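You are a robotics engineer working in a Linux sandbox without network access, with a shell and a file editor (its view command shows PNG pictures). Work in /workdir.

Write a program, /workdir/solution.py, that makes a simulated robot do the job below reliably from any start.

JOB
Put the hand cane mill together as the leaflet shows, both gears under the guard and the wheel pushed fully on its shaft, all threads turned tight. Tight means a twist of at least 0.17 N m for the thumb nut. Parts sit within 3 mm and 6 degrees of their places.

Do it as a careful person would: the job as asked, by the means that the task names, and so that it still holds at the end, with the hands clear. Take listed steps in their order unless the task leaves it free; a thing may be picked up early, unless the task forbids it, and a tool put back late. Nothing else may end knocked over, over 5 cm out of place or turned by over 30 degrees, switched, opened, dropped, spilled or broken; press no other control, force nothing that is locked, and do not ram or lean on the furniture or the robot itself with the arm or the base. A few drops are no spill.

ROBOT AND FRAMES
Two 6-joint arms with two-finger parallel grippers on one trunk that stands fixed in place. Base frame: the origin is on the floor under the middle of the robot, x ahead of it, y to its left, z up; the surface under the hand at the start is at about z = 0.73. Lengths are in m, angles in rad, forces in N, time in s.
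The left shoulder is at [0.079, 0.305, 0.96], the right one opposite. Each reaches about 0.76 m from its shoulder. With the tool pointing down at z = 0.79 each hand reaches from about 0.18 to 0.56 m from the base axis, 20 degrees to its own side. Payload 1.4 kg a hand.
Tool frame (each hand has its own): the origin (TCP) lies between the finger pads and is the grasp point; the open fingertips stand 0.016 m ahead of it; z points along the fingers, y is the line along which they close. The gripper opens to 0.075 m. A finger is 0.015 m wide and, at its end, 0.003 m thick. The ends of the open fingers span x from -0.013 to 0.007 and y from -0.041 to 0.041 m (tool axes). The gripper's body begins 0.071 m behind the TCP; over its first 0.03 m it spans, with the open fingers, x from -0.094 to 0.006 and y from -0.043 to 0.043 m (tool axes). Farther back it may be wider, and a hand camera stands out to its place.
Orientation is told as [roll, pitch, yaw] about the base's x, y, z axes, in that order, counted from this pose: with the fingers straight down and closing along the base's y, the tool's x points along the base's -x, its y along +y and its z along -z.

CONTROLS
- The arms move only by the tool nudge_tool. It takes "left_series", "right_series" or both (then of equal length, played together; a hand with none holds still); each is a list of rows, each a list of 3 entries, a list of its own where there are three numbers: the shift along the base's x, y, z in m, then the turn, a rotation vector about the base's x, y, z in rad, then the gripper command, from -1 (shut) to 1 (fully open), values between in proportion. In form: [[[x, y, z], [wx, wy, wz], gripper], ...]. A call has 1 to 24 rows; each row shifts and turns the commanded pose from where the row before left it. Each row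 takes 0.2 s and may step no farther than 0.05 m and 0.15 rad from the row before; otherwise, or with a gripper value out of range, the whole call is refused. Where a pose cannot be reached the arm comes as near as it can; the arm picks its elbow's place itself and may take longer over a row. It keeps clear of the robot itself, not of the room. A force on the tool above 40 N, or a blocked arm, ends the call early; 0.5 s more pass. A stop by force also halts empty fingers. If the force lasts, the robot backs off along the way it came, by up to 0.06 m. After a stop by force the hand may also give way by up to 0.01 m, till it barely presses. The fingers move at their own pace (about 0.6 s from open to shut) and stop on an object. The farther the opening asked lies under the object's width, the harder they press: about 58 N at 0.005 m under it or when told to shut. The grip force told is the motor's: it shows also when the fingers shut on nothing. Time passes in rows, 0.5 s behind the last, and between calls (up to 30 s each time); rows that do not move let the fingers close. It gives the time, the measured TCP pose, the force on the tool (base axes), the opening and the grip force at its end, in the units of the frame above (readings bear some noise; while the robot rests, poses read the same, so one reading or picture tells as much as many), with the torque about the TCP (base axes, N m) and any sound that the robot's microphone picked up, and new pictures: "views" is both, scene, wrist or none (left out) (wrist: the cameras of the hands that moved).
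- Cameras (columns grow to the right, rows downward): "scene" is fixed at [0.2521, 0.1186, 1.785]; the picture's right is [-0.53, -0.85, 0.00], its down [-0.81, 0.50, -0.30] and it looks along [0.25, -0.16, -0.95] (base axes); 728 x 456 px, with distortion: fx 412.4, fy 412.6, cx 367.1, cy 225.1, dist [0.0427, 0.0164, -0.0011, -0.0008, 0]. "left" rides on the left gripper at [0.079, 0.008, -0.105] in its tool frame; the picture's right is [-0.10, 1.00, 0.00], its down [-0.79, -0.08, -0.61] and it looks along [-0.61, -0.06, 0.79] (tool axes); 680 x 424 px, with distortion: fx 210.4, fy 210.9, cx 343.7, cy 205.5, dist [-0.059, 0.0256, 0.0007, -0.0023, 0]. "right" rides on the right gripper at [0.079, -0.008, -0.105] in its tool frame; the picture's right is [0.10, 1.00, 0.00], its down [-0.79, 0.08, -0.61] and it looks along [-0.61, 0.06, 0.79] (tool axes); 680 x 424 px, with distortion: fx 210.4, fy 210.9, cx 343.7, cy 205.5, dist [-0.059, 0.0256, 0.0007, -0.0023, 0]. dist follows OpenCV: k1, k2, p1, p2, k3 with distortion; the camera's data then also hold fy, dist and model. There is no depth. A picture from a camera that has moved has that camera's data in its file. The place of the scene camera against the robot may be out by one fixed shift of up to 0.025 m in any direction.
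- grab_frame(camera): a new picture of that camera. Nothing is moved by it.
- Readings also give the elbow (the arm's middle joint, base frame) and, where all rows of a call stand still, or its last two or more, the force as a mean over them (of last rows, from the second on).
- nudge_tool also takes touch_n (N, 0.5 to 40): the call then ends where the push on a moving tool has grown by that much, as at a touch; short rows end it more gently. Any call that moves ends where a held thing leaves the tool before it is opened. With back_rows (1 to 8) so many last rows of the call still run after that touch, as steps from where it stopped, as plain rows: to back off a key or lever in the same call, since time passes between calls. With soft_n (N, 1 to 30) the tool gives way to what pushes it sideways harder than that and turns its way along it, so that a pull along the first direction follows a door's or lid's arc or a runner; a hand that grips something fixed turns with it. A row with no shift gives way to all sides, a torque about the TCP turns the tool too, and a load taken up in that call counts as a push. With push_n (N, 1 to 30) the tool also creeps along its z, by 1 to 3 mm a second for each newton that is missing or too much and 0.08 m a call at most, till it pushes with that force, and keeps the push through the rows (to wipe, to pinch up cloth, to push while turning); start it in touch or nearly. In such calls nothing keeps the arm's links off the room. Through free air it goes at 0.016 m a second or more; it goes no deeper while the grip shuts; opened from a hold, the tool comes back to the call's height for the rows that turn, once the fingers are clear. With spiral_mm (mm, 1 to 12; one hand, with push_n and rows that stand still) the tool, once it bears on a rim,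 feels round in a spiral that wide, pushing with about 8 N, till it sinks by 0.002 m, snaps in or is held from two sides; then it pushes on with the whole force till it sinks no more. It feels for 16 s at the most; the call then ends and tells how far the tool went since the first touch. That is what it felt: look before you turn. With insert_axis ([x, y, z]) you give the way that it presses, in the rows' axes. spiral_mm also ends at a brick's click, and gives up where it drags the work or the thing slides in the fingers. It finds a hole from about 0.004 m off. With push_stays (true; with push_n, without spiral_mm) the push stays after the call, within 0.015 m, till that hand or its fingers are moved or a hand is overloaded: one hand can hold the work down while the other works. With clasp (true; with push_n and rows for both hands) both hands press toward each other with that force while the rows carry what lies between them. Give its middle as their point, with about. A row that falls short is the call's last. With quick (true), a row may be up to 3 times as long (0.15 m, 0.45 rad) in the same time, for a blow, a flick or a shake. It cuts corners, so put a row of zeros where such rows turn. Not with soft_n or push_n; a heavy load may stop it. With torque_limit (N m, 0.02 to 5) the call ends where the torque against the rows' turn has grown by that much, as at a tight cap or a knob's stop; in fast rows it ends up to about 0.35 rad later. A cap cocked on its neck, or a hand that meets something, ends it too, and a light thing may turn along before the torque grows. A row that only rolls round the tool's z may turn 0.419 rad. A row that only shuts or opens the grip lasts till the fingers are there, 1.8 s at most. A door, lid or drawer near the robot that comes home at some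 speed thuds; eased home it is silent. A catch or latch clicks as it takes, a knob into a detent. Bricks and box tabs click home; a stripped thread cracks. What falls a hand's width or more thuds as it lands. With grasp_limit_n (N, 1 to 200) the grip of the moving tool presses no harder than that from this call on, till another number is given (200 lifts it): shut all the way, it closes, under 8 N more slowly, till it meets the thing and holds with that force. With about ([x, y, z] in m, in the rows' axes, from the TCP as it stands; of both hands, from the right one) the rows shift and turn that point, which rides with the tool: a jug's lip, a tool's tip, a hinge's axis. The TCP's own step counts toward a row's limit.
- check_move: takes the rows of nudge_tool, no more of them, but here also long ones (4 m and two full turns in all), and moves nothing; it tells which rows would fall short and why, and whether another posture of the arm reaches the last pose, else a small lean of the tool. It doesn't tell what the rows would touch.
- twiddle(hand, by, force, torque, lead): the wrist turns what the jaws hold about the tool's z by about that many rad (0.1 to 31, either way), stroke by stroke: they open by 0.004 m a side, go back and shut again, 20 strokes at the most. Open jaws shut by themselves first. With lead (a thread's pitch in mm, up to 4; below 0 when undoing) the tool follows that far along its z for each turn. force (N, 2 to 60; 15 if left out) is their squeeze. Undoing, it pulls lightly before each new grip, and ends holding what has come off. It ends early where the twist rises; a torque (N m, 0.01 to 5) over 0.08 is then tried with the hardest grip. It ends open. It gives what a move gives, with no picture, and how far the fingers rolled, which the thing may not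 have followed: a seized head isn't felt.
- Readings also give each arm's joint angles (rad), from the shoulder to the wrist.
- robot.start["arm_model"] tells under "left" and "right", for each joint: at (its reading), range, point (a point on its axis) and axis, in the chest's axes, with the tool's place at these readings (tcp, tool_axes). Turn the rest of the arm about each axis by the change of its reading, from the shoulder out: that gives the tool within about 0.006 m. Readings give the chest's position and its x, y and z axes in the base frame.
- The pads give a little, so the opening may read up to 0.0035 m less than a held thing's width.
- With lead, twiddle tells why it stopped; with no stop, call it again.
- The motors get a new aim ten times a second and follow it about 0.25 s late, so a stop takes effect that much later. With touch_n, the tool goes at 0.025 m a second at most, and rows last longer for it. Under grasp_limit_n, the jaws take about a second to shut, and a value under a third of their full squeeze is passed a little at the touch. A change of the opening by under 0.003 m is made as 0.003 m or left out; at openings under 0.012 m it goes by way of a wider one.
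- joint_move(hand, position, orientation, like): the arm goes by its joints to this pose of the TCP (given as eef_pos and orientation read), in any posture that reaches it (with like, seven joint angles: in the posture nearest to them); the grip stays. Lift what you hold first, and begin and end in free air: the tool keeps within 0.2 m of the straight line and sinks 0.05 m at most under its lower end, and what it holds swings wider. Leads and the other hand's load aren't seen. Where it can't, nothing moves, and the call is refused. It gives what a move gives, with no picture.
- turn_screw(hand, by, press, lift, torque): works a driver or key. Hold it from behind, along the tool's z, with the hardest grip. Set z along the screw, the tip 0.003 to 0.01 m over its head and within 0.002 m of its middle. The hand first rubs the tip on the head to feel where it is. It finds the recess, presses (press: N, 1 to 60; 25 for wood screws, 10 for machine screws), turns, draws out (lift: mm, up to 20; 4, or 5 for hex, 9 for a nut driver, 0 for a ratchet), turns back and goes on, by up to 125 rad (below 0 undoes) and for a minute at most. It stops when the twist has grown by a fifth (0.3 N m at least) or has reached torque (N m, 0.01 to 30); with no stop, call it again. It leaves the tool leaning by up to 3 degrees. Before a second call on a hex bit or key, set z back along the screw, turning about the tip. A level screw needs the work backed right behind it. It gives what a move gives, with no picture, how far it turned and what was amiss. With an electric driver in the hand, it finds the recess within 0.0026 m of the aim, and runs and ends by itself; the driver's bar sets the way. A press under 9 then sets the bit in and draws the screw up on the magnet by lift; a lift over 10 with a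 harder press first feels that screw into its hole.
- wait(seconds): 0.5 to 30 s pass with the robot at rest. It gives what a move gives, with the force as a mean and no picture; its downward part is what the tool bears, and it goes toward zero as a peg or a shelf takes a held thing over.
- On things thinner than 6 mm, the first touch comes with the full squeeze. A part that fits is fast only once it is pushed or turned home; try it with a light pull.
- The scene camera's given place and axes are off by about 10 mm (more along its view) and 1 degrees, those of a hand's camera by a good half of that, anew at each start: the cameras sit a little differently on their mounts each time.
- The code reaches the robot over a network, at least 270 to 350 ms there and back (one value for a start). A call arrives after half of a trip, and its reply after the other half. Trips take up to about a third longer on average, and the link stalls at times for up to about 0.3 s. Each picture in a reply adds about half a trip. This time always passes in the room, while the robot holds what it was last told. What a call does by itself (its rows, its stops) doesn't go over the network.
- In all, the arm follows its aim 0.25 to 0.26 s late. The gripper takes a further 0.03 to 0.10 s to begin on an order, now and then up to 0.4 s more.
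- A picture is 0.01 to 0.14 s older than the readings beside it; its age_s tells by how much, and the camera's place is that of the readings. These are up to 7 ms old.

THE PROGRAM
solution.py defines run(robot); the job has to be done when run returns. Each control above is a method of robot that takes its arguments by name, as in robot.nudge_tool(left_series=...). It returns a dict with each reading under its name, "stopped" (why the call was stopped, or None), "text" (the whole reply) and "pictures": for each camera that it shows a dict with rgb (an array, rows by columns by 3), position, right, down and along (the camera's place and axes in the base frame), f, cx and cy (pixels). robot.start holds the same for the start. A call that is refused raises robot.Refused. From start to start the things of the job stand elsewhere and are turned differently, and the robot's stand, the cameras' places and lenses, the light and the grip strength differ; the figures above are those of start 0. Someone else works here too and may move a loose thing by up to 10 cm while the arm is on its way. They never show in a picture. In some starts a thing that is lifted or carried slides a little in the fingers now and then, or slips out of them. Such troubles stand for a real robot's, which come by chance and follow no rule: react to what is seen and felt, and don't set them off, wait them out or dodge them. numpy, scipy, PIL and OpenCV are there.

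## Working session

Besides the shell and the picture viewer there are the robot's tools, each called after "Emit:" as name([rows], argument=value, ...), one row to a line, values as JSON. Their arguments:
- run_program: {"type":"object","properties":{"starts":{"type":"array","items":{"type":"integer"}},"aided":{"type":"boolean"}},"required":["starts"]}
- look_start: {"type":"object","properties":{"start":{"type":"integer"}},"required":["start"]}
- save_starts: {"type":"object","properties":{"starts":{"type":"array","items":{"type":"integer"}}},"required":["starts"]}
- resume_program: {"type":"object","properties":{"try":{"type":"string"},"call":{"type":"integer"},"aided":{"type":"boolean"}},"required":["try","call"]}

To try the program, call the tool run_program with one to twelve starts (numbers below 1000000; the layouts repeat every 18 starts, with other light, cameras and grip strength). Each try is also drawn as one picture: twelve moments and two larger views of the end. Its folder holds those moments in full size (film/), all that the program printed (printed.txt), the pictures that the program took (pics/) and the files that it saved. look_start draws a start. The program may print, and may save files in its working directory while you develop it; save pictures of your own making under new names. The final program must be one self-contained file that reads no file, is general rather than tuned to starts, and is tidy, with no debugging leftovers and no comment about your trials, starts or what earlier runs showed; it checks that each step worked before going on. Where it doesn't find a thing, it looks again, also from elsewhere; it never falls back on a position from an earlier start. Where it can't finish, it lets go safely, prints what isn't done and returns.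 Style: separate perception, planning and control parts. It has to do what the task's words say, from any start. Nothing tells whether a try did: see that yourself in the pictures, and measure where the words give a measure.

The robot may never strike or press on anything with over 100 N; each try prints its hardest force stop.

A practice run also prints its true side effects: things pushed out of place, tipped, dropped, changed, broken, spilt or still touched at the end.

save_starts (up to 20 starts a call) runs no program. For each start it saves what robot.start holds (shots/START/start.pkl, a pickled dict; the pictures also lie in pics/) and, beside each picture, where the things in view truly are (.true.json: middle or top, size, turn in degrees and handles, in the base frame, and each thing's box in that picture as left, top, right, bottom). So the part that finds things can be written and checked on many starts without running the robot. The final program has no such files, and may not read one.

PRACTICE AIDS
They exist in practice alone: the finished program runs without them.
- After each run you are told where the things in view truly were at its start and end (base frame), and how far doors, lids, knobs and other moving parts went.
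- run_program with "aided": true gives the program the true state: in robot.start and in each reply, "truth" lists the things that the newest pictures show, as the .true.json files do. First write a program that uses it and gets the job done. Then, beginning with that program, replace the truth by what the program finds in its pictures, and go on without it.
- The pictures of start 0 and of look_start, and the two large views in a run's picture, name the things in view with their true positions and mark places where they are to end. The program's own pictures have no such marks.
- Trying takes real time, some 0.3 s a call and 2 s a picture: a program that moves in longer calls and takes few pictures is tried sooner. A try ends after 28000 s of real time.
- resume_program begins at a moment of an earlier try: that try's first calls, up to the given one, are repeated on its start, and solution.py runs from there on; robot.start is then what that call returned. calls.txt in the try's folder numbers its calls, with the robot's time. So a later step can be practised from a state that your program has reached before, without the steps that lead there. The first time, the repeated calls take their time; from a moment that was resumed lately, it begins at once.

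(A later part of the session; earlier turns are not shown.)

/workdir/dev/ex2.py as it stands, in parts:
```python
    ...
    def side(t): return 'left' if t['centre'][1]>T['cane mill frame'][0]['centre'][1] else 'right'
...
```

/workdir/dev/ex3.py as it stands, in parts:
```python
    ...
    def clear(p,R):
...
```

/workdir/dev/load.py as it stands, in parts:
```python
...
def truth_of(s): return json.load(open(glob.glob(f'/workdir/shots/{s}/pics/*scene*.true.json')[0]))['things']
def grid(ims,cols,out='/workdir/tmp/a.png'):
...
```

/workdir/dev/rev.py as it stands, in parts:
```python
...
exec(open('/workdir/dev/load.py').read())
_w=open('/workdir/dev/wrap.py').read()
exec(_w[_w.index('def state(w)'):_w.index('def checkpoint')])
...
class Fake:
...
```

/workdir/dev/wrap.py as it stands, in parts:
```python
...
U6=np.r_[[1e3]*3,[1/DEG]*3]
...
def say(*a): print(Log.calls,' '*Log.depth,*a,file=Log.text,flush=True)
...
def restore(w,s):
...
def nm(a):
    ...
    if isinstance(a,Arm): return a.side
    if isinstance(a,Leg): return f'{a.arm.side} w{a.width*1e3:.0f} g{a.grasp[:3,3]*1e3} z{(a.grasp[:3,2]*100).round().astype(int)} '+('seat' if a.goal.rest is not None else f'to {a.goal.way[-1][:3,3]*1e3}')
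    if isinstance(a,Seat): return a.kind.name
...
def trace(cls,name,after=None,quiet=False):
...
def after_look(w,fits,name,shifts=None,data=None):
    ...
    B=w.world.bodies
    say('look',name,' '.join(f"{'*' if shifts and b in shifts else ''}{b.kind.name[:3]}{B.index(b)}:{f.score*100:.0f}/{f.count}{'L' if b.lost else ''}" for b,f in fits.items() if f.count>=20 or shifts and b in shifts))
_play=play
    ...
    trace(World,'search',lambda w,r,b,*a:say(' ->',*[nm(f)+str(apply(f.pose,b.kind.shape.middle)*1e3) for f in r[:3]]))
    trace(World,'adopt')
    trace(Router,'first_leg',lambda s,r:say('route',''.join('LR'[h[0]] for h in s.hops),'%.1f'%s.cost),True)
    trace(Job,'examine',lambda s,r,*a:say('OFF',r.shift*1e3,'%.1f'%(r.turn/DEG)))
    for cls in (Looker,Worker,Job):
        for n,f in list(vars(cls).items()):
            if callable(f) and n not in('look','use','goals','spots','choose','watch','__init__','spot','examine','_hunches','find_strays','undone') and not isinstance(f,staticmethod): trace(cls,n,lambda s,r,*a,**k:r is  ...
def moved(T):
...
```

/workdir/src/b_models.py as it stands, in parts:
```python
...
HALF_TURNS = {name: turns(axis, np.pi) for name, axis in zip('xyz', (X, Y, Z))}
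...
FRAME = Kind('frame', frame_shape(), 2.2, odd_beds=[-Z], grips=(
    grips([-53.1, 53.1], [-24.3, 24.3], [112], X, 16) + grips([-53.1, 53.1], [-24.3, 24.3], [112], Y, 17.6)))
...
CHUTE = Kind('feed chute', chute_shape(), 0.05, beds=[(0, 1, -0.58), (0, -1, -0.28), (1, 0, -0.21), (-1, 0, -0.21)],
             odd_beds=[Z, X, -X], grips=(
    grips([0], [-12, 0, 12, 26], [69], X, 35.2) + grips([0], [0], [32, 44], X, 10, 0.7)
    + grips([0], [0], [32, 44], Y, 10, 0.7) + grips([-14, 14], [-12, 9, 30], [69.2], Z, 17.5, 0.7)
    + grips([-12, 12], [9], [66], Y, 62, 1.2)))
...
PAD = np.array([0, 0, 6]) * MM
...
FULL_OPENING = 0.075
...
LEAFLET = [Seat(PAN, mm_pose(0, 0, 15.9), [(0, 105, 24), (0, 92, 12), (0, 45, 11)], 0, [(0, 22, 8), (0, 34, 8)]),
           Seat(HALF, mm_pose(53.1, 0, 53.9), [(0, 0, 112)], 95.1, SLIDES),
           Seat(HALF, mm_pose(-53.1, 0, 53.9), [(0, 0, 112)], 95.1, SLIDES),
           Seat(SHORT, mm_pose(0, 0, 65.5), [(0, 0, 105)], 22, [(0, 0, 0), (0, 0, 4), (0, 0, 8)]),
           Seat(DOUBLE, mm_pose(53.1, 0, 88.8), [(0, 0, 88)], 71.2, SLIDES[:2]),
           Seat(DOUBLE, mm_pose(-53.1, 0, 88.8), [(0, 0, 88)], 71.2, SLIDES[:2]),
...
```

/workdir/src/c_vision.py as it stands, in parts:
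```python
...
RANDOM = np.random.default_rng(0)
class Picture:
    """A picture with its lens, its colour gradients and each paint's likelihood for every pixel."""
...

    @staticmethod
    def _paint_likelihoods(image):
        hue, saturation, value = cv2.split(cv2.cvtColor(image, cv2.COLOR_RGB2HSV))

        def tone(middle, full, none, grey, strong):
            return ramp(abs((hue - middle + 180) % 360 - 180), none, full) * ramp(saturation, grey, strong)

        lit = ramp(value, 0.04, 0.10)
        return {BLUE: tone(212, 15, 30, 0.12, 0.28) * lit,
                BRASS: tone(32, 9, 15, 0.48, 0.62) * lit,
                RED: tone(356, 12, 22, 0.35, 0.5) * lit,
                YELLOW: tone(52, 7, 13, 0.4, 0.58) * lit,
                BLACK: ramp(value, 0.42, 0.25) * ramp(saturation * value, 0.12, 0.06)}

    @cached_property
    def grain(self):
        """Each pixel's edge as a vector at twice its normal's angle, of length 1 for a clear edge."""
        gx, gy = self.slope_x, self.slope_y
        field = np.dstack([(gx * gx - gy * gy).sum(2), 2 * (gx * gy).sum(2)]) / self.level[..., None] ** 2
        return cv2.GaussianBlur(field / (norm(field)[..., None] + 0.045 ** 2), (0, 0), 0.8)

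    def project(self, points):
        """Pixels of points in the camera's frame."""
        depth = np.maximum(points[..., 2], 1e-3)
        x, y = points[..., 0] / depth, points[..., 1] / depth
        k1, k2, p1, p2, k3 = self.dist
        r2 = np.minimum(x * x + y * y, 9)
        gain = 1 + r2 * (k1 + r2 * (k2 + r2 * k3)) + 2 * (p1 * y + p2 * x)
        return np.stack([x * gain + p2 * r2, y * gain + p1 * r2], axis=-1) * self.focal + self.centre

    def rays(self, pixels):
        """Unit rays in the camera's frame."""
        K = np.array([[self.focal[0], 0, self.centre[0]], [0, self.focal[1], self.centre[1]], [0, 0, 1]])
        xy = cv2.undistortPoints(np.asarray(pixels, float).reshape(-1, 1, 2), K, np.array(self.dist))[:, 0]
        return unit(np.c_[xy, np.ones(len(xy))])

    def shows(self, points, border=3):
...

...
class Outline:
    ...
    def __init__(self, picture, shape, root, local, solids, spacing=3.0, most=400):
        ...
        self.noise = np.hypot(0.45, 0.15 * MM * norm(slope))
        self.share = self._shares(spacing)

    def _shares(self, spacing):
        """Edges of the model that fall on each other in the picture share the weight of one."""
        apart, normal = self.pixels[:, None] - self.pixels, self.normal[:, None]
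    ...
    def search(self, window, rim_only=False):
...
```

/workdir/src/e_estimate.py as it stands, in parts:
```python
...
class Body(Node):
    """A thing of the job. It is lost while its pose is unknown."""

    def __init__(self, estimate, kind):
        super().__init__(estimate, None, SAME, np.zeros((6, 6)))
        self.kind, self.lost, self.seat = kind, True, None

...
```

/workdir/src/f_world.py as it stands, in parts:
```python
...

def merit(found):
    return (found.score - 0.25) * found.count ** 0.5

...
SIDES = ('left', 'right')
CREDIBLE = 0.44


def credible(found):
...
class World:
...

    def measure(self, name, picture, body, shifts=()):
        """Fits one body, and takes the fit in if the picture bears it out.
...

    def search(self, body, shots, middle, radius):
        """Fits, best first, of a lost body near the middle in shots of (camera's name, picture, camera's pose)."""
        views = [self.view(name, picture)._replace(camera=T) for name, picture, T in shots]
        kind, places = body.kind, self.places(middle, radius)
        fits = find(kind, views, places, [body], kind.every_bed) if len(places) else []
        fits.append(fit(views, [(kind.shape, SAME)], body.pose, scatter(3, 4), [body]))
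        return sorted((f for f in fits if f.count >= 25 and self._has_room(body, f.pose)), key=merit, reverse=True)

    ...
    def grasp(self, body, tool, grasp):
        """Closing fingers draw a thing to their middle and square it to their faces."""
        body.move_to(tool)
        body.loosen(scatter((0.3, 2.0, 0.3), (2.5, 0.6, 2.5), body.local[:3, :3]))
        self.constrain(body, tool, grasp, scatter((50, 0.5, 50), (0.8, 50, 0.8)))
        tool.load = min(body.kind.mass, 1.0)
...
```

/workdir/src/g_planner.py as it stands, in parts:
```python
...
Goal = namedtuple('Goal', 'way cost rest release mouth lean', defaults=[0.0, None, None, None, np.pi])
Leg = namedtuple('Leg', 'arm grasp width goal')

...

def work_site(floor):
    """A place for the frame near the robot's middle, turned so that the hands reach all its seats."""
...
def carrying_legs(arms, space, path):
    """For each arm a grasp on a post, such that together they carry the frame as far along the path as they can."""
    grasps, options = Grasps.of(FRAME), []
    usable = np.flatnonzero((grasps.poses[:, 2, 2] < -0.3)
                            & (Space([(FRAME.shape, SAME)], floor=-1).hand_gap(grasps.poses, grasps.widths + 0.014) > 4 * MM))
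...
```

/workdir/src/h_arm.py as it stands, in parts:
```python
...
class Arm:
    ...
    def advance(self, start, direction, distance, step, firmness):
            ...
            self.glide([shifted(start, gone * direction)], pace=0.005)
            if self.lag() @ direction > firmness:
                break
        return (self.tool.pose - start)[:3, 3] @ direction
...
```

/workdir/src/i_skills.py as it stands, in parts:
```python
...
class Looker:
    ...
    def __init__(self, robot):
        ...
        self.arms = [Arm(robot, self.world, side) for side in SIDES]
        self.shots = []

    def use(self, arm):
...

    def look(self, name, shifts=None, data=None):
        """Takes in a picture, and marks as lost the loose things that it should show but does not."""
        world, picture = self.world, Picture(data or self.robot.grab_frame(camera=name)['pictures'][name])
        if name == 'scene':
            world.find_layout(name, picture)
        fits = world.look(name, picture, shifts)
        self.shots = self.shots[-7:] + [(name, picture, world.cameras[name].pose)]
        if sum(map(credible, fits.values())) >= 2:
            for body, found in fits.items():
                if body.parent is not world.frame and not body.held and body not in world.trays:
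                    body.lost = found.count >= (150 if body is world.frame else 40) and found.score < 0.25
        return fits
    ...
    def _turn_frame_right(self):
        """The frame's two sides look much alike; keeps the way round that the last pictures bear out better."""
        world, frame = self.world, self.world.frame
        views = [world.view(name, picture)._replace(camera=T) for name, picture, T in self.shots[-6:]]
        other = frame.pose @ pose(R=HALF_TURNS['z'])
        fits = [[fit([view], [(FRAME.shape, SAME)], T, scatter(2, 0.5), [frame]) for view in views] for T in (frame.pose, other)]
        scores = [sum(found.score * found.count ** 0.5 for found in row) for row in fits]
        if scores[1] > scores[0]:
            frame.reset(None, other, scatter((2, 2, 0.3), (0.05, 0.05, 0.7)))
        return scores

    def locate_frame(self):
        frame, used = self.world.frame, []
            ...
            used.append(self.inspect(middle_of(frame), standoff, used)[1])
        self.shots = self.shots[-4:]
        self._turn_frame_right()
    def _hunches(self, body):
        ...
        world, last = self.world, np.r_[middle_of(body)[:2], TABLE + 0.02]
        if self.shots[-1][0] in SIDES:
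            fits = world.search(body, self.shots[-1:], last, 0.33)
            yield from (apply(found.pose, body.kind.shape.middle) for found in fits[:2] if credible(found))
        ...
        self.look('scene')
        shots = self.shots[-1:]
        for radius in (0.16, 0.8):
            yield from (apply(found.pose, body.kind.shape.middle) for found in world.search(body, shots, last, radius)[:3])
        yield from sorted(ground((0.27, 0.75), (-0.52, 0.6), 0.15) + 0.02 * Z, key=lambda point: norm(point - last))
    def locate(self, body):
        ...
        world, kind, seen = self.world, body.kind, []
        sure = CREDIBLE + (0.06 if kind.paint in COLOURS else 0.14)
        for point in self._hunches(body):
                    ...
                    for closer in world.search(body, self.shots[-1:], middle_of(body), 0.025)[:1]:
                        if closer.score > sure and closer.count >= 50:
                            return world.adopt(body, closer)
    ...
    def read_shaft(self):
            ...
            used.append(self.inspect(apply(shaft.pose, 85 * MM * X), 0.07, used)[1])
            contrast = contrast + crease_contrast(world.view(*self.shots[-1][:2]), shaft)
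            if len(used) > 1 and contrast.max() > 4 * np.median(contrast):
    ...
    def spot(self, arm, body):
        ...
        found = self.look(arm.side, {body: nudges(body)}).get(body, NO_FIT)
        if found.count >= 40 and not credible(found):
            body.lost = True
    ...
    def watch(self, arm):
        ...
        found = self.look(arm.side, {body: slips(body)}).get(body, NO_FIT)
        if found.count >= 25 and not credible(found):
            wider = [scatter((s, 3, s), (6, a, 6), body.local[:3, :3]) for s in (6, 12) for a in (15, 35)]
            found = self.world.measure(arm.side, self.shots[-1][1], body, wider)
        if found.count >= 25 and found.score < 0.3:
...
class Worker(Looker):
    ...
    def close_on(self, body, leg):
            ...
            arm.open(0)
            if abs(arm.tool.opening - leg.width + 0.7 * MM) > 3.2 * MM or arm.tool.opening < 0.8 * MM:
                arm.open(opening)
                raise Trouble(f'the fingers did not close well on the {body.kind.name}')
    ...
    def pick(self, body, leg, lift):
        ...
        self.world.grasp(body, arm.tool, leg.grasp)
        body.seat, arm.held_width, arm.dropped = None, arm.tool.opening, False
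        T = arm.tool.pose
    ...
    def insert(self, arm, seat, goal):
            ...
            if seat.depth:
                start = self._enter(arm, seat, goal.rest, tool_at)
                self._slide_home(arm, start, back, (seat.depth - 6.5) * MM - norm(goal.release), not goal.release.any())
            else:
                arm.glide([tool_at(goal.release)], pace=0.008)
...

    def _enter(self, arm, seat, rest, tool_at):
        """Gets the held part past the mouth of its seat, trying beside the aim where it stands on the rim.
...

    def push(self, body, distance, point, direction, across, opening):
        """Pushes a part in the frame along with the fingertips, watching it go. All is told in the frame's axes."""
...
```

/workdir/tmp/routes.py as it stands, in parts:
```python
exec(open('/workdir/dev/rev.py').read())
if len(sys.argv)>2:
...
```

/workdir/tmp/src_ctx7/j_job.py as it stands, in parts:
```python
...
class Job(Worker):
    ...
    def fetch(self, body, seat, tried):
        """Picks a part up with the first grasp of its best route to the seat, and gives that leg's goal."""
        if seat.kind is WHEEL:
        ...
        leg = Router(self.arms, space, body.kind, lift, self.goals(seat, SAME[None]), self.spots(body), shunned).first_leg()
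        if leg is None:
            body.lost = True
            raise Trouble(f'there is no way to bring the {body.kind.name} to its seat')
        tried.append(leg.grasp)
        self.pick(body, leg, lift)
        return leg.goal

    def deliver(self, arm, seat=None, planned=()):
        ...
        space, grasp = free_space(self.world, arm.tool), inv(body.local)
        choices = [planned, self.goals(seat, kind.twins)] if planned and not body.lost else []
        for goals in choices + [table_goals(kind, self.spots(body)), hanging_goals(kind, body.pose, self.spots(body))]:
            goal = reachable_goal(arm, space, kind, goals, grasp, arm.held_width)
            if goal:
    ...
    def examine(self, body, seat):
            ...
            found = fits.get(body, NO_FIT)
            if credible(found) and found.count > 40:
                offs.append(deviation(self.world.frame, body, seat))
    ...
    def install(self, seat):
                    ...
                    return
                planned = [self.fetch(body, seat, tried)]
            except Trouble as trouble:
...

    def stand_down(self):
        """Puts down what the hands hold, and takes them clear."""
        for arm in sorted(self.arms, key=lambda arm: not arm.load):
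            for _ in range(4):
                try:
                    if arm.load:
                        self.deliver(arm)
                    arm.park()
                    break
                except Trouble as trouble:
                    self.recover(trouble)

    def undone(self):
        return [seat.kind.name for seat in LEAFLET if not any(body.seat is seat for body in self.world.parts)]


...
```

```bash
cd /workdir; python - <<'EOF'
import sys;sys.path.insert(0,'/workdir/dev');from ed import *
sub('c_vision.py','self.share = self._shares(spacing)','self.share = self._shares(spacing) * np.minimum((0.53 / self.noise) ** 2, 1)')
sub('c_vision.py','''        """Edges of the model that fall on each other in the picture share the weight of one."""''','''        """Edges of the model that fall on each other in the picture share one edge's weight."""''')
sub('f_world.py','''def merit(found):
''','''def evidence(found):
    return (found.score - 0.25) * found.count


def merit(found):
''')
sub('f_world.py','found.count >= 25\n','found.count >= 20\n')
sub('f_world.py','if f.count >= 25 and','if f.count >= 20 and')
cut('f_world.py','    def measure(self','    def look(self','''    @staticmethod
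    def _best_fit(views, body, doubt, shifts):
        """A fit of the body where it is expected or, if that fits clearly better, moved by one of the shifts."""
        found, moved = fit(views, [(body.kind.shape, SAME)], body.pose, doubt, [body]), None
        for shift in shifts:
            other = fit(views, [(body.kind.shape, SAME)], body.pose, doubt + shift, [body])
            if (credible(other) and other.score > found.score + 0.03
                    and evidence(other) > evidence(found) + 0.1 * abs(evidence(found)) + min(7, 0.2 * other.count)):
                found, moved = other, shift
        return found, moved

    def measure(self, name, picture, body, shifts=()):
        """Fits one body, and takes the fit in if the picture bears it out.

        shifts lists covariances of ways in which it may have moved.
        """
        doubt = self.estimate.doubt(self.cameras[name], body) * 1.5 + scatter(0.3, 0.15)
        found, moved = self._best_fit([self.view(name, picture)], body, doubt, shifts)
        if credible(found):
            if moved is not None:
                body.loosen(moved)
                body.unsure = True
            self.take_in(name, body, found)
        return found

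    def triangulate(self, body, shots):
        """Settles how a thing sits in the hand from shots that both hands' cameras took of it as it is now."""
        views = [self.view(shot.name, shot.picture) for shot in shots]
        found = self._best_fit(views, body, scatter(1, 1.5), slips(body))[0]
        if credible(found):
            body.reset(body.parent, inv(body.parent.pose) @ found.pose, scatter(0.8, 1.0))
            for shot in shots:
                self.measure(shot.name, shot.picture, body)
        body.unsure = False

''')
sub('f_world.py','''        """Fits, best first, of a lost body near the middle in shots of (camera's name, picture, camera's pose)."""
        views = [self.view(name, picture)._replace(camera=T) for name, picture, T in shots]
''','''        """Fits, best first, of a lost body near the middle."""
        views = [self.view(shot.name, shot.picture)._replace(camera=shot.camera)]
''')
sub('f_world.py','def search(self, body, shots, middle, radius)','def search(self, body, shot, middle, radius)')
sub('f_world.py','CREDIBLE = 0.44\n',"CREDIBLE = 0.44\nShot = namedtuple('Shot', 'name picture camera')\n")
sub('f_world.py','''        body.move_to(tool)
''','''        body.move_to(tool)
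        body.seat, body.unsure = None, False
''')
sub('e_estimate.py','''    """A thing of the job. It is lost while its pose is unknown."""''','''    """A thing of the job. It is lost while its pose is unknown, and unsure when one picture says that it has slid."""''')
sub('e_estimate.py','self.kind, self.lost, self.seat = kind, True, None','self.kind, self.lost, self.unsure, self.seat = kind, True, False, None')
f='i_skills.py'
sub(f,'body.seat, arm.held_width, arm.dropped = None, arm.tool.opening, False','arm.held_width, arm.dropped = arm.tool.opening, False')
sub(f,'        self.shots = []\n','        self.shot, self.album = None, []\n')
sub(f,'''        world, picture = self.world, Picture(data or self.robot.grab_frame(camera=name)['pictures'][name])
''','''        data = data or self.robot.grab_frame(camera=name)['pictures'][name]
        world, picture = self.world, Picture(data)
''')
sub(f,'''        self.shots = self.shots[-7:] + [(name, picture, world.cameras[name].pose)]
''','''        self.shot = Shot(name, picture, world.cameras[name].pose)
        self.album = self.album[-5:] + [(name, data, self.shot.camera)]
''')
sub(f,'(150 if body is world.frame else 40)','(120 if body is world.frame else 30)')
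cut(f,'        world, frame = self.world, self.world.frame\n        views = [','    def locate_frame','''        world, frame = self.world, self.world.frame
        poses, scores = (frame.pose, frame.pose @ pose(R=HALF_TURNS['z'])), np.zeros(2)
        for name, data, camera in self.album:
            view = world.view(name, Picture(data))._replace(camera=camera)
            fits = [fit([view], [(FRAME.shape, SAME)], T, scatter(2, 0.5), [frame]) for T in poses]
            scores += [found.score * found.count ** 0.5 for found in fits]
        if scores[1] > scores[0]:
            frame.reset(None, poses[1], scatter((2, 2, 0.3), (0.05, 0.05, 0.7)))

''')
sub(f,'self.shots = self.shots[-4:]','self.album = self.album[-4:]')
sub(f,'if self.shots[-1][0] in SIDES','if self.shot.name in SIDES')
sub(f,'        shots = self.shots[-1:]\n','        shot = self.shot\n')
sub(f,'world.search(body, shots,','world.search(body, shot,')
sub(f,'self.shots[-1:]','self.shot',9)
sub(f,'world.view(*self.shots[-1][:2])','world.view(self.shot.name, self.shot.picture)')
sub(f,'self.shots[-1][1]','self.shot.picture')
sub(f,'closer.count >= 50','closer.count >= 40')
sub(f,'sure = CREDIBLE + (0.06 if kind.paint in COLOURS else 0.14)','sure = CREDIBLE + (0.11 if kind.paint in COLOURS else 0.14)')
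sub(f,'if found.count >= 40 and not credible(found)','if found.count >= 30 and not credible(found)')
sub(f,'found.count >= 25','found.count >= 20',9)
sub('j_job.py','found.count > 40','found.count > 30')
EOF
grep -n shots src/*.py; cat tmp/routes.py; python - <<'EOF'
exec(open('/workdir/dev/load.py').read())
for s in range(18):
    t=[t for t in truth_of(s) if t['name']=='feed chute'][0];c=np.array(t['centre']);print(s,c,t['yaw'],t['tilt'],'r %.3f'%min(norm(c[:2]-(.06,y)) for y in (.305,-.305)))
EOF
```

```text
src/f_world.py:288:    def triangulate(self, body, shots):
src/f_world.py:289:        """Settles how a thing sits in the hand from shots that both hands' cameras took of it as it is now."""
src/f_world.py:290:        views = [self.view(shot.name, shot.picture) for shot in shots]
src/f_world.py:294:            for shot in shots:
exec(open('/workdir/dev/rev.py').read())
if len(sys.argv)>2:
    FINGER_HULLS[:]=[finger_shape(side,[(15,7,-3,0,3),(8.6,9.2,-10.4,0,3.3),(-16.1,8.6,-39,0,6),(-39.1,8.9,-66,0,16),(-52.4,8.6,-82,0,21.3),(-58.1,9.1,-88.5,0,22.5),(-64.8,9.1,-88.5,0,22.5)]) for side in (1,-1)]
s=int(sys.argv[1]);w=Job(Fake(start_of(s)));W=w.world;L,F=layout(s)
for b,(k,T) in zip([W.trays[0]]+W.parts[:8]+[W.trays[1]]+W.parts[8:],L): b.reset(None,T,scatter(1,1));b.lost=False
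W.frame.lost=False;W.frame.reset(None,work_site(Ground(free_space(W,skip=[W.frame]),W.trays)),scatter(1,1))
out=[]
for seat in LEAFLET:
    b=w.choose(seat);t=time.process_time()
    r=Router(w.arms,free_space(W,skip=[b]),b.kind,line(b.pose,.04*Z),w.goals(seat,SAME[None]),w.spots(b));leg=r.first_leg()
    rel=r.hops[-1][3][0].goals[r.hops[-1][3][1]].release*1e3 if leg else None
    out.append('%s:%s%.1f%s'%(b.kind.name[:3],''.join('LR'[h[0]] for h in r.hops),r.cost,'/%d'%norm(rel) if leg and rel.any() else ''))
    b.reset(W.frame,seat.pose,scatter(1,1));b.seat=seat
print(s,*out)
0 [0.6  0.1  0.76] -104.0 52 r 0.579
1 [0.52 0.25 0.78] -87.0 3 r 0.468
2 [0.53 0.14 0.78] -90.0 3 r 0.494
3 [0.66 0.21 0.75] 105.0 84 r 0.606
4 [0.69 0.21 0.74] 11.0 77 r 0.634
5 [0.59 0.19 0.75] 105.0 91 r 0.543
6 [ 0.73 -0.02  0.74] -60.0 77 r 0.728
7 [0.58 0.23 0.75] 96.0 85 r 0.530
8 [0.64 0.16 0.75] 70.0 82 r 0.598
9 [0.54 0.24 0.75] 32.0 77 r 0.487
10 [0.67 0.21 0.74] -24.0 77 r 0.618
11 [0.67 0.21 0.75] 62.0 91 r 0.618
12 [0.72 0.09 0.74] -118.0 77 r 0.694
13 [0.7  0.28 0.75] 75.0 91 r 0.645
14 [0.69 0.32 0.75] 61.0 91 r 0.629
15 [0.72 0.16 0.74] 32.0 77 r 0.674
16 [0.58 0.39 0.78] -90.0 3 r 0.523
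17 [0.66 0.16 0.74] -11.0 77 r 0.617
```

```bash
cd /workdir; cat > tmp/far.py <<'EOF'
exec(open('/workdir/dev/rev.py').read())
np.set_printoptions(precision=0,suppress=True,linewidth=200)
ims=[]
for run in ('017_start6','017_start15','017_start12'):
    ck=pickle.load(open(f'runs/{run}/ck_12.pkl','rb'));w=Job(Fake(ck['start']));W=w.world;ck['state']['old']=1;restore(w,ck['state'])
    b=W.bodies[10];t=[t for t in ck['start']['truth'] if t['name']=='feed chute'][0]
    g=t['centre']-middle_of(b);print(run,'gauge',g*1e3,b.lost)
    for x in [W.frame]+W.trays+[x for x in W.parts if x.parent is None]: x.local=shifted(x.local,g*(1,1,0))
    for tl in W.tools.values(): tl.absorb(np.zeros(24))
    print('leg end',apply(b.pose,(0,0,0))*1e3,'trough ends',apply(b.pose,np.array([(0,-22,70),(0,40,70)])*MM)*1e3)
    G=Grasps.of(CHUTE);space=free_space(W,skip=[b]);print('back',space.back*1e3)
    for arm in w.arms:
        T=b.pose@G.poses;q=arm.chain.solve(T);room=arm.chain.room(q).min(1);st=arm.chain.strain(q)
        tab=Space([]).hand_gap(T,G.widths,False)>.8*MM
        ok=np.flatnonzero((room>0)&tab);gap=way_gaps(arm.chain,space,CHUTE,line(b.pose,.04*Z),G.poses[ok],G.widths[ok]) if len(ok) else ok
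        print(' ',arm.side,'solvable',(room>0).sum(),'strain ok',np.isfinite(st).sum(),'+table',len(ok),(np.isfinite(st)&tab).sum(),'+gaps',(gap>.8*MM).sum(),np.isfinite(st[ok][gap>.8*MM]).sum())
        for k,gp in list(zip(ok,gap))[:8]: print('    q',q[k]/DEG,'pad',apply(G.poses[k],PAD)*1e3,'w %.0f gap %.1f'%(G.widths[k]*1e3,gp*1e3),'tilt %.0f'%(np.arccos(-T[k,2,2])/DEG))
    r=Router(w.arms,space,CHUTE,line(b.pose,.04*Z),w.goals(LEAFLET[12],SAME[None]),w.spots(b));r.first_leg();print('  route',''.join('LR'[h[0]] for h in r.hops),r.cost)
    im=cv2.cvtColor(np.asarray(ck['start']['pictures']['scene']['rgb']),cv2.COLOR_RGB2BGR);ims.append(cv2.resize(im[40:330,200:560],None,fx=1.5,fy=1.5,interpolation=cv2.INTER_CUBIC))
print(w.arms[0].chain.limits/DEG,w.arms[0].chain.kink/DEG)
grid(ims,3)
EOF
python tmp/far.py
```

```text
017_start6 gauge [-13.  31.   1.] False
leg end [703.  11. 733.] trough ends [[715. -60. 748.]
 [770. -32. 749.]]
back 815.3820637894701
  left solvable 0 strain ok 0 +table 0 0 +gaps 0 0
  right solvable 108 strain ok 79 +table 0 0 +gaps 0 0
  route  inf
017_start15 gauge [-10.  19.   1.] False
leg end [690. 130. 733.] trough ends [[760. 146. 748.]
 [728. 199. 749.]]
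back 814.6606031049059
  left solvable 70 strain ok 34 +table 0 0 +gaps 0 0
  right solvable 0 strain ok 0 +table 0 0 +gaps 0 0
  route  inf
017_start12 gauge [ 3. 16.  1.] False
leg end [731. 132. 733.] trough ends [[679.  83. 749.]
 [734.  53. 749.]]
back 802.0113300048786
  left solvable 160 strain ok 138 +table 1 0 +gaps 1 0
    q [15. 81. 33. 20. 71.  0.] pad [-14. -12.  69.] w 18 gap 15.3 tilt 50
  right solvable 72 strain ok 55 +table 0 0 +gaps 0 0
  route  inf
[[-148.  -88.   24.  -88.    2. -118.]
 [ 173.  118.  175.   88.  178.  118.]] 13.755362765814036
```

View /workdir/tmp/a.png

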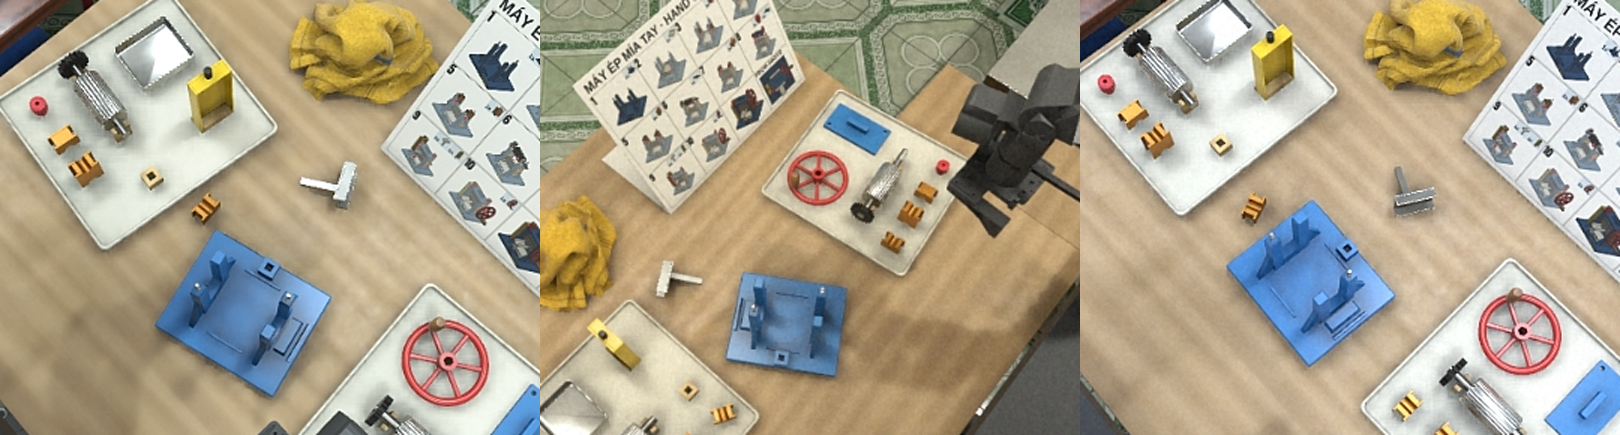

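```bash
cd /workdir; python - <<'EOF'
import sys;sys.path.insert(0,'/workdir/dev');from ed import *
g='g_planner.py'
sub(g,"Leg = namedtuple('Leg', 'arm grasp width goal')","Leg = namedtuple('Leg', 'arm grasp width goal slanted', defaults=[False])")
sub(g,'''def work_site(floor):''','''def slanted_leg(arms, space, kind, lift):
    """A way to take a thing that no square grasp reaches: closed on at a slant, it swivels or wedges in the fingers."""
    grasps, thing, skin = Grasps.of(kind), Space([(kind.shape, SAME)], floor=-np.inf), kind.shape.skin(3)
    picks = RANDOM.integers(len(grasps.poses), size=40000)
    slants = RANDOM.uniform(-0.85, 0.85, (len(picks), 3)) * (1, 0.06, 1)
    poses = grasps.poses[picks] @ pose(PAD, Rotation.from_rotvec(slants).as_matrix()) @ pose(-PAD)
    legs = []
    for arm, room in zip(arms, beside_parked(space, arms)):
        costs = posture_costs(arm.chain, lift, poses) + 4 * norm(slants) ** 2 + grasps.costs[picks] / 2
        left = np.argsort(costs)[:min(np.isfinite(costs).sum(), 5000)]
        left = left[room.hand_gap(lift[-1] @ poses[left], ajar(grasps.widths[picks[left]]), False) > 2.5 * MM][:400]
        points = apply(inv(poses[left]), skin)
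        between = (abs(points[..., 0]) < 11 * MM) & (abs(points[..., 2] - 3 * MM) < 13 * MM)
        widths = 2 * abs(points[..., 1] * between).max(1, initial=0)
        gaps = np.minimum(thing.hand_gap(poses[left], ajar(widths)) + MM,
                          way_gaps(arm.chain, room, kind, lift, poses[left], widths) - MM)
        legs += [(cost, Leg(arm, poses[k], width, None, True))
                 for cost, k, width in zip(costs[left] + clearance_cost(gaps), left, widths) if np.isfinite(cost)]
    return min(legs, key=lambda leg: leg[0])[1] if legs else None


def work_site(floor):''')
sub(g,"    grasps, options = Grasps.of(FRAME), []\n","    grasps = Grasps.of(FRAME)\n")
f='i_skills.py'
sub(f,'''            if abs(arm.tool.opening - leg.width + 0.7 * MM) > 3.2 * MM or arm.tool.opening < 0.8 * MM:
''','''            if arm.tool.opening < 0.8 * MM or abs(arm.tool.opening - leg.width + 0.7 * MM) > 3.2 * MM and not leg.slanted:
''')
sub(f,'''        arm.held_width, arm.dropped = arm.tool.opening, False
''','''        body.lost, arm.dropped, arm.held_width = leg.slanted, False, 2 * MM if leg.slanted else arm.tool.opening
''')
sub(f,'''                start = self._enter(arm, seat, goal.rest, tool_at)
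                self._slide_home(arm, start, back, (seat.depth - 6.5) * MM - norm(goal.release), not goal.release.any())
''','''                self._enter(arm, seat, goal, tool_at)
''')
cut(f,'    def _enter(self','    def push(self','''    def _enter(self, arm, seat, goal, tool_at):
        """Gets the held part into the mouth of its seat and down it, trying beside the aim where it stands on the rim.

        After some misses, a jam or a slip, the other hand's camera helps from the side.
        """
        body, frame, out = arm.load, self.world.frame, unit(np.array(seat.lead[-1], float))
        back, across = frame.pose[:3, :3] @ out, aligning(Z, out)[:, :2]
        heights = body.kind.shape.vertices @ (out @ goal.rest[:3, :3])
        nose = body.kind.shape.vertices[heights < heights.min() + 0.1 * MM].mean(0)
        grid = np.array(list(itertools.product(np.arange(-3.4, 3.5, 0.2), repeat=2))) * MM
        hover, used, jams = (seat.depth + 2.5) * MM * out, [], 0
        for attempt in range(15):
            body.unsure |= attempt in (2, 7)
            if body.unsure or attempt == 0:
                chance = np.exp(-0.5 * (norm(grid) / ((0.8 + attempt / 15) * MM)) ** 2)
            aside = across @ grid[chance.argmax()]
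            for _ in range(4 if attempt % 3 == 0 or body.unsure else 2):
                arm.settle(tool_at(hover + aside), back, 0.5 * MM, apply(body.local, nose))
                self.watch(arm)
                if body.unsure:
                    self._glance(body, (nose + body.kind.shape.middle) / 2, used)
                if arm.miss(tool_at(hover + aside), apply(body.local, nose)) < 0.7 * MM:
                    break
            start = tool_at(hover + aside)
            if arm.advance(start, -back, 9 * MM, 4.5 * MM, 3.5 * MM) < 6 * MM:
                tried = (apply(inv(frame.pose) @ body.pose, nose) - apply(goal.rest, nose)) @ across
                chance *= 1 - 0.9 * np.exp(-0.5 * (norm(grid - tried) / (0.55 * MM)) ** 2)
            elif self._slide_home(arm, shifted(start, -9 * MM * back), back, (seat.depth - 6.5) * MM, goal.release):
                return
            else:
                body.unsure, jams = True, jams + 1
            arm.glide([shifted(start, 2 * MM * back)], pace=0.005)
            if jams > 2:
                break
        raise Trouble(f'the {body.kind.name} does not go into its seat')

    def _glance(self, body, point, used):
        """Adds a look with the free hand's camera, from a new side, to the holding hand's last look at its part."""
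        own, point = self.shot, apply(body.pose, point)
        try:
            used.append(self.inspect(point, 0.09, used[-2:] + [unit(point - own.camera[:3, 3])])[1])
            self.world.triangulate(body, [own, self.shot])
        except Trouble as trouble:
            print(f'No look from the side: {trouble}.')
        body.unsure = False
        self.use(None)

    @staticmethod
    def _slide_home(arm, start, back, depth, release):
        """Goes down a seat to where the part is let go, or else till it touches. Tells whether it got there."""
        distance, gone = depth - norm(release), 0.0
        if distance > 4 * MM:
            gone = arm.advance(start, -back, distance - 2 * MM, 7 * MM, 4 * MM)
        if gone > distance - 9 * MM:
            rest = max(distance - gone, 0) + (0.1 if release.any() else 7) * MM
            gone += arm.advance(shifted(start, -gone * back), -back, rest, 3.5 * MM, 2.5 * MM)
        return gone > distance - 4 * MM

''')
sub('f_world.py','''                self.measure(shot.name, shot.picture, body)
        body.unsure = False
''','''                self.measure(shot.name, shot.picture, body)
''')
sub('h_arm.py','''            if self.lag() @ direction > firmness:
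''','''            if self.lag() @ direction > firmness or norm(self.reply[self.side + '_ft_force']) > 24:
''')
j='j_job.py'
sub(j,'''        if leg is None:
            body.lost = True
''','''        leg = leg or slanted_leg(self.arms, space, body.kind, lift)
        if leg is None:
            body.lost = True
''')
sub(j,'''        """Picks a part up with the first grasp of its best route to the seat, and gives that leg's goal."""''',
'''        """Picks a part up with the first grasp of its best route to the seat, and gives the goals of that leg."""''')
sub(j,"        return leg.goal\n","        return [leg.goal] if leg.goal else []\n")
sub(j,"planned = [self.fetch(body, seat, tried)]","planned = self.fetch(body, seat, tried)")
sub(j,'''        choices = [planned, self.goals(seat, kind.twins)] if planned and not body.lost else []
        for goals in choices + [table_goals(kind, self.spots(body)), hanging_goals(kind, body.pose, self.spots(body))]:
''','''        choices = [table_goals(kind, self.spots(body)), hanging_goals(kind, body.pose, self.spots(body))]
        if body.lost:
            choices.reverse()
        elif planned:
            choices = [planned, self.goals(seat, kind.twins)] + choices
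        for goals in choices:
''')
cut(j,'    def stand_down','    def undone','''    def stand_down(self):
        """Puts down what the hands hold, and takes them clear."""
        for _ in range(6):
            try:
                for arm in self.arms:
                    if arm.load:
                        self.deliver(arm)
                return self.use(None)
            except Trouble as trouble:
                self.recover(trouble)
        for arm in self.arms:
            if arm.load and arm.tool.pose[2, 3] < TABLE + 0.06:
                arm.open(FULL_OPENING)

''')
sub('/workdir/dev/wrap.py',"('seat' if a.goal.rest","('slanted' if a.slanted else 'seat' if a.goal.rest")
sub('/workdir/dev/wrap.py',"    trace(World,'adopt')\n","    trace(World,'adopt')\n    _tri=World.triangulate\n    def tri(w,b,shots):\n        L=b.local;_tri(w,b,shots);say('triangulate',step_between(L,b.local)*U6)\n    World.triangulate=tri\n")
sub('/workdir/dev/wrap.py',"{'L' if b.lost else ''}","{'L' if b.lost else ''}{'U' if b.held and b.unsure else ''}")
EOF
python - <<'EOF'
s=open('/workdir/tmp/far.py').read()
s=s[:s.index("    for arm in w.arms:")]+'''    for rep in range(3):
        t0=time.process_time();leg=slanted_leg(w.arms,space,CHUTE,line(b.pose,.04*Z))
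        if not leg: print('none');continue
        T=b.pose@leg.grasp;q=leg.arm.chain.solve(T);k=np.argmax(G.poses[:,:3,1]@leg.grasp[:3,1]-50*norm(apply(G.poses,[PAD])[:,0]-apply(leg.grasp,PAD)))
        print('  ',leg.arm.side,q/DEG,'pad',apply(leg.grasp,PAD)*1e3,'w %.0f'%(leg.width*1e3),'tilt %.0f'%(np.arccos(-T[2,2])/DEG),'slant %.0f'%(np.arccos(G.poses[k,:3,1]@leg.grasp[:3,1])/DEG),'gap %.1f'%(space.hand_gap(T[None],ajar(leg.width))[0]*1e3),'t %.1f'%(time.process_time()-t0))
'''
open('/workdir/tmp/far2.py','w').write(s)
EOF
python tmp/far2.py
```

```text
017_start6 gauge [-13.  31.   1.] False
leg end [703.  11. 733.] trough ends [[715. -60. 748.]
 [770. -32. 749.]]
back 815.3820637894701
   right [-19.  80.  38.   7.  96.  33.] pad [-14. -12.  69.] w 25 tilt 54 slant 19 gap 5.6 t 0.4
   right [-18.  79.  41.   6. 106.  48.] pad [-14. -12.  69.] w 32 tilt 55 slant 35 gap 7.6 t 0.1
   right [-22.  78.  49.  -5.  86.  46.] pad [-14. -12.  69.] w 34 tilt 58 slant 32 gap 8.5 t 0.1
017_start15 gauge [-10.  19.   1.] False
leg end [690. 130. 733.] trough ends [[760. 146. 748.]
 [728. 199. 749.]]
back 814.6606031049059
   left [  6.  78.  44.  15.  88. 106.] pad [-14.  30.  69.] w 36 tilt 43 slant 31 gap 8.9 t 0.3
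   left [ 16.  77.  53.  -8. 100. -58.] pad [-14.  30.  69.] w 41 tilt 59 slant 38 gap 4.2 t 0.2
   left [  9.  76.  49.   1.  75. -53.] pad [-14.  30.  69.] w 29 tilt 55 slant 21 gap 4.5 t 0.2
017_start12 gauge [ 3. 16.  1.] False
leg end [731. 132. 733.] trough ends [[679.  83. 749.]
 [734.  53. 749.]]
back 802.0113300048786
   left [17. 74. 49.  6. 82.  7.] pad [-14. -12.  69.] w 23 tilt 51 slant 10 gap 10.8 t 0.2
   left [16. 73. 51.  5. 82. 29.] pad [-14. -12.  69.] w 30 tilt 51 slant 28 gap 12.4 t 0.2
   left [ 18.  72.  54.   2.  81. -14.] pad [-14. -12.  69.] w 21 tilt 53 slant 19 gap 7.1 t 0.2
```

```bash
cd /workdir && ls && wc -l src/*.py && cat dev/full.py dev/build.py
```

```text
crop.py
crops.py
dev
mont.py
old
pics
runs
shots
solution.py
src
start0
tmp
   298 src/a_geom.py
   222 src/b_models.py
   235 src/c_vision.py
    87 src/d_chain.py
   141 src/e_estimate.py
   367 src/f_world.py
   576 src/g_planner.py
   172 src/h_arm.py
   439 src/i_skills.py
   228 src/j_job.py
  2765 total
RESUME=None
def run(robot):
    w=begin(robot,Job,RESUME)
    try:
        if not RESUME: w.survey();checkpoint(w,'survey');w.place_frame()
        for k,seat in enumerate(LEAFLET):
            if not any(b.seat is seat for b in w.world.parts): checkpoint(w,k);w.install(seat)
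        w.review()
    except Exception as e: say(traceback.format_exc());print('failed',repr(e));checkpoint(w,'fail')
    try: w.stand_down();w.look('scene');checkpoint(w,'end')
    except Exception as e: say(traceback.format_exc());print('failed',repr(e))
    finally: print('undone',w.undone());end()
import sys,glob
s=''.join(open(f).read() for f in sorted(glob.glob('/workdir/src/*.py')))
for f in sys.argv[1:]: s+='\n\n'+open(f).read()
s=s.replace('import itertools\n','import os;os.environ["OMP_NUM_THREADS"]="1";os.environ["OPENBLAS_NUM_THREADS"]="1"\nimport itertools\n',1) if len(sys.argv)>1 else s
compile(s,'solution.py','exec');open('/workdir/solution.py','w').write(s);print(s.count('\n'),'lines')
```

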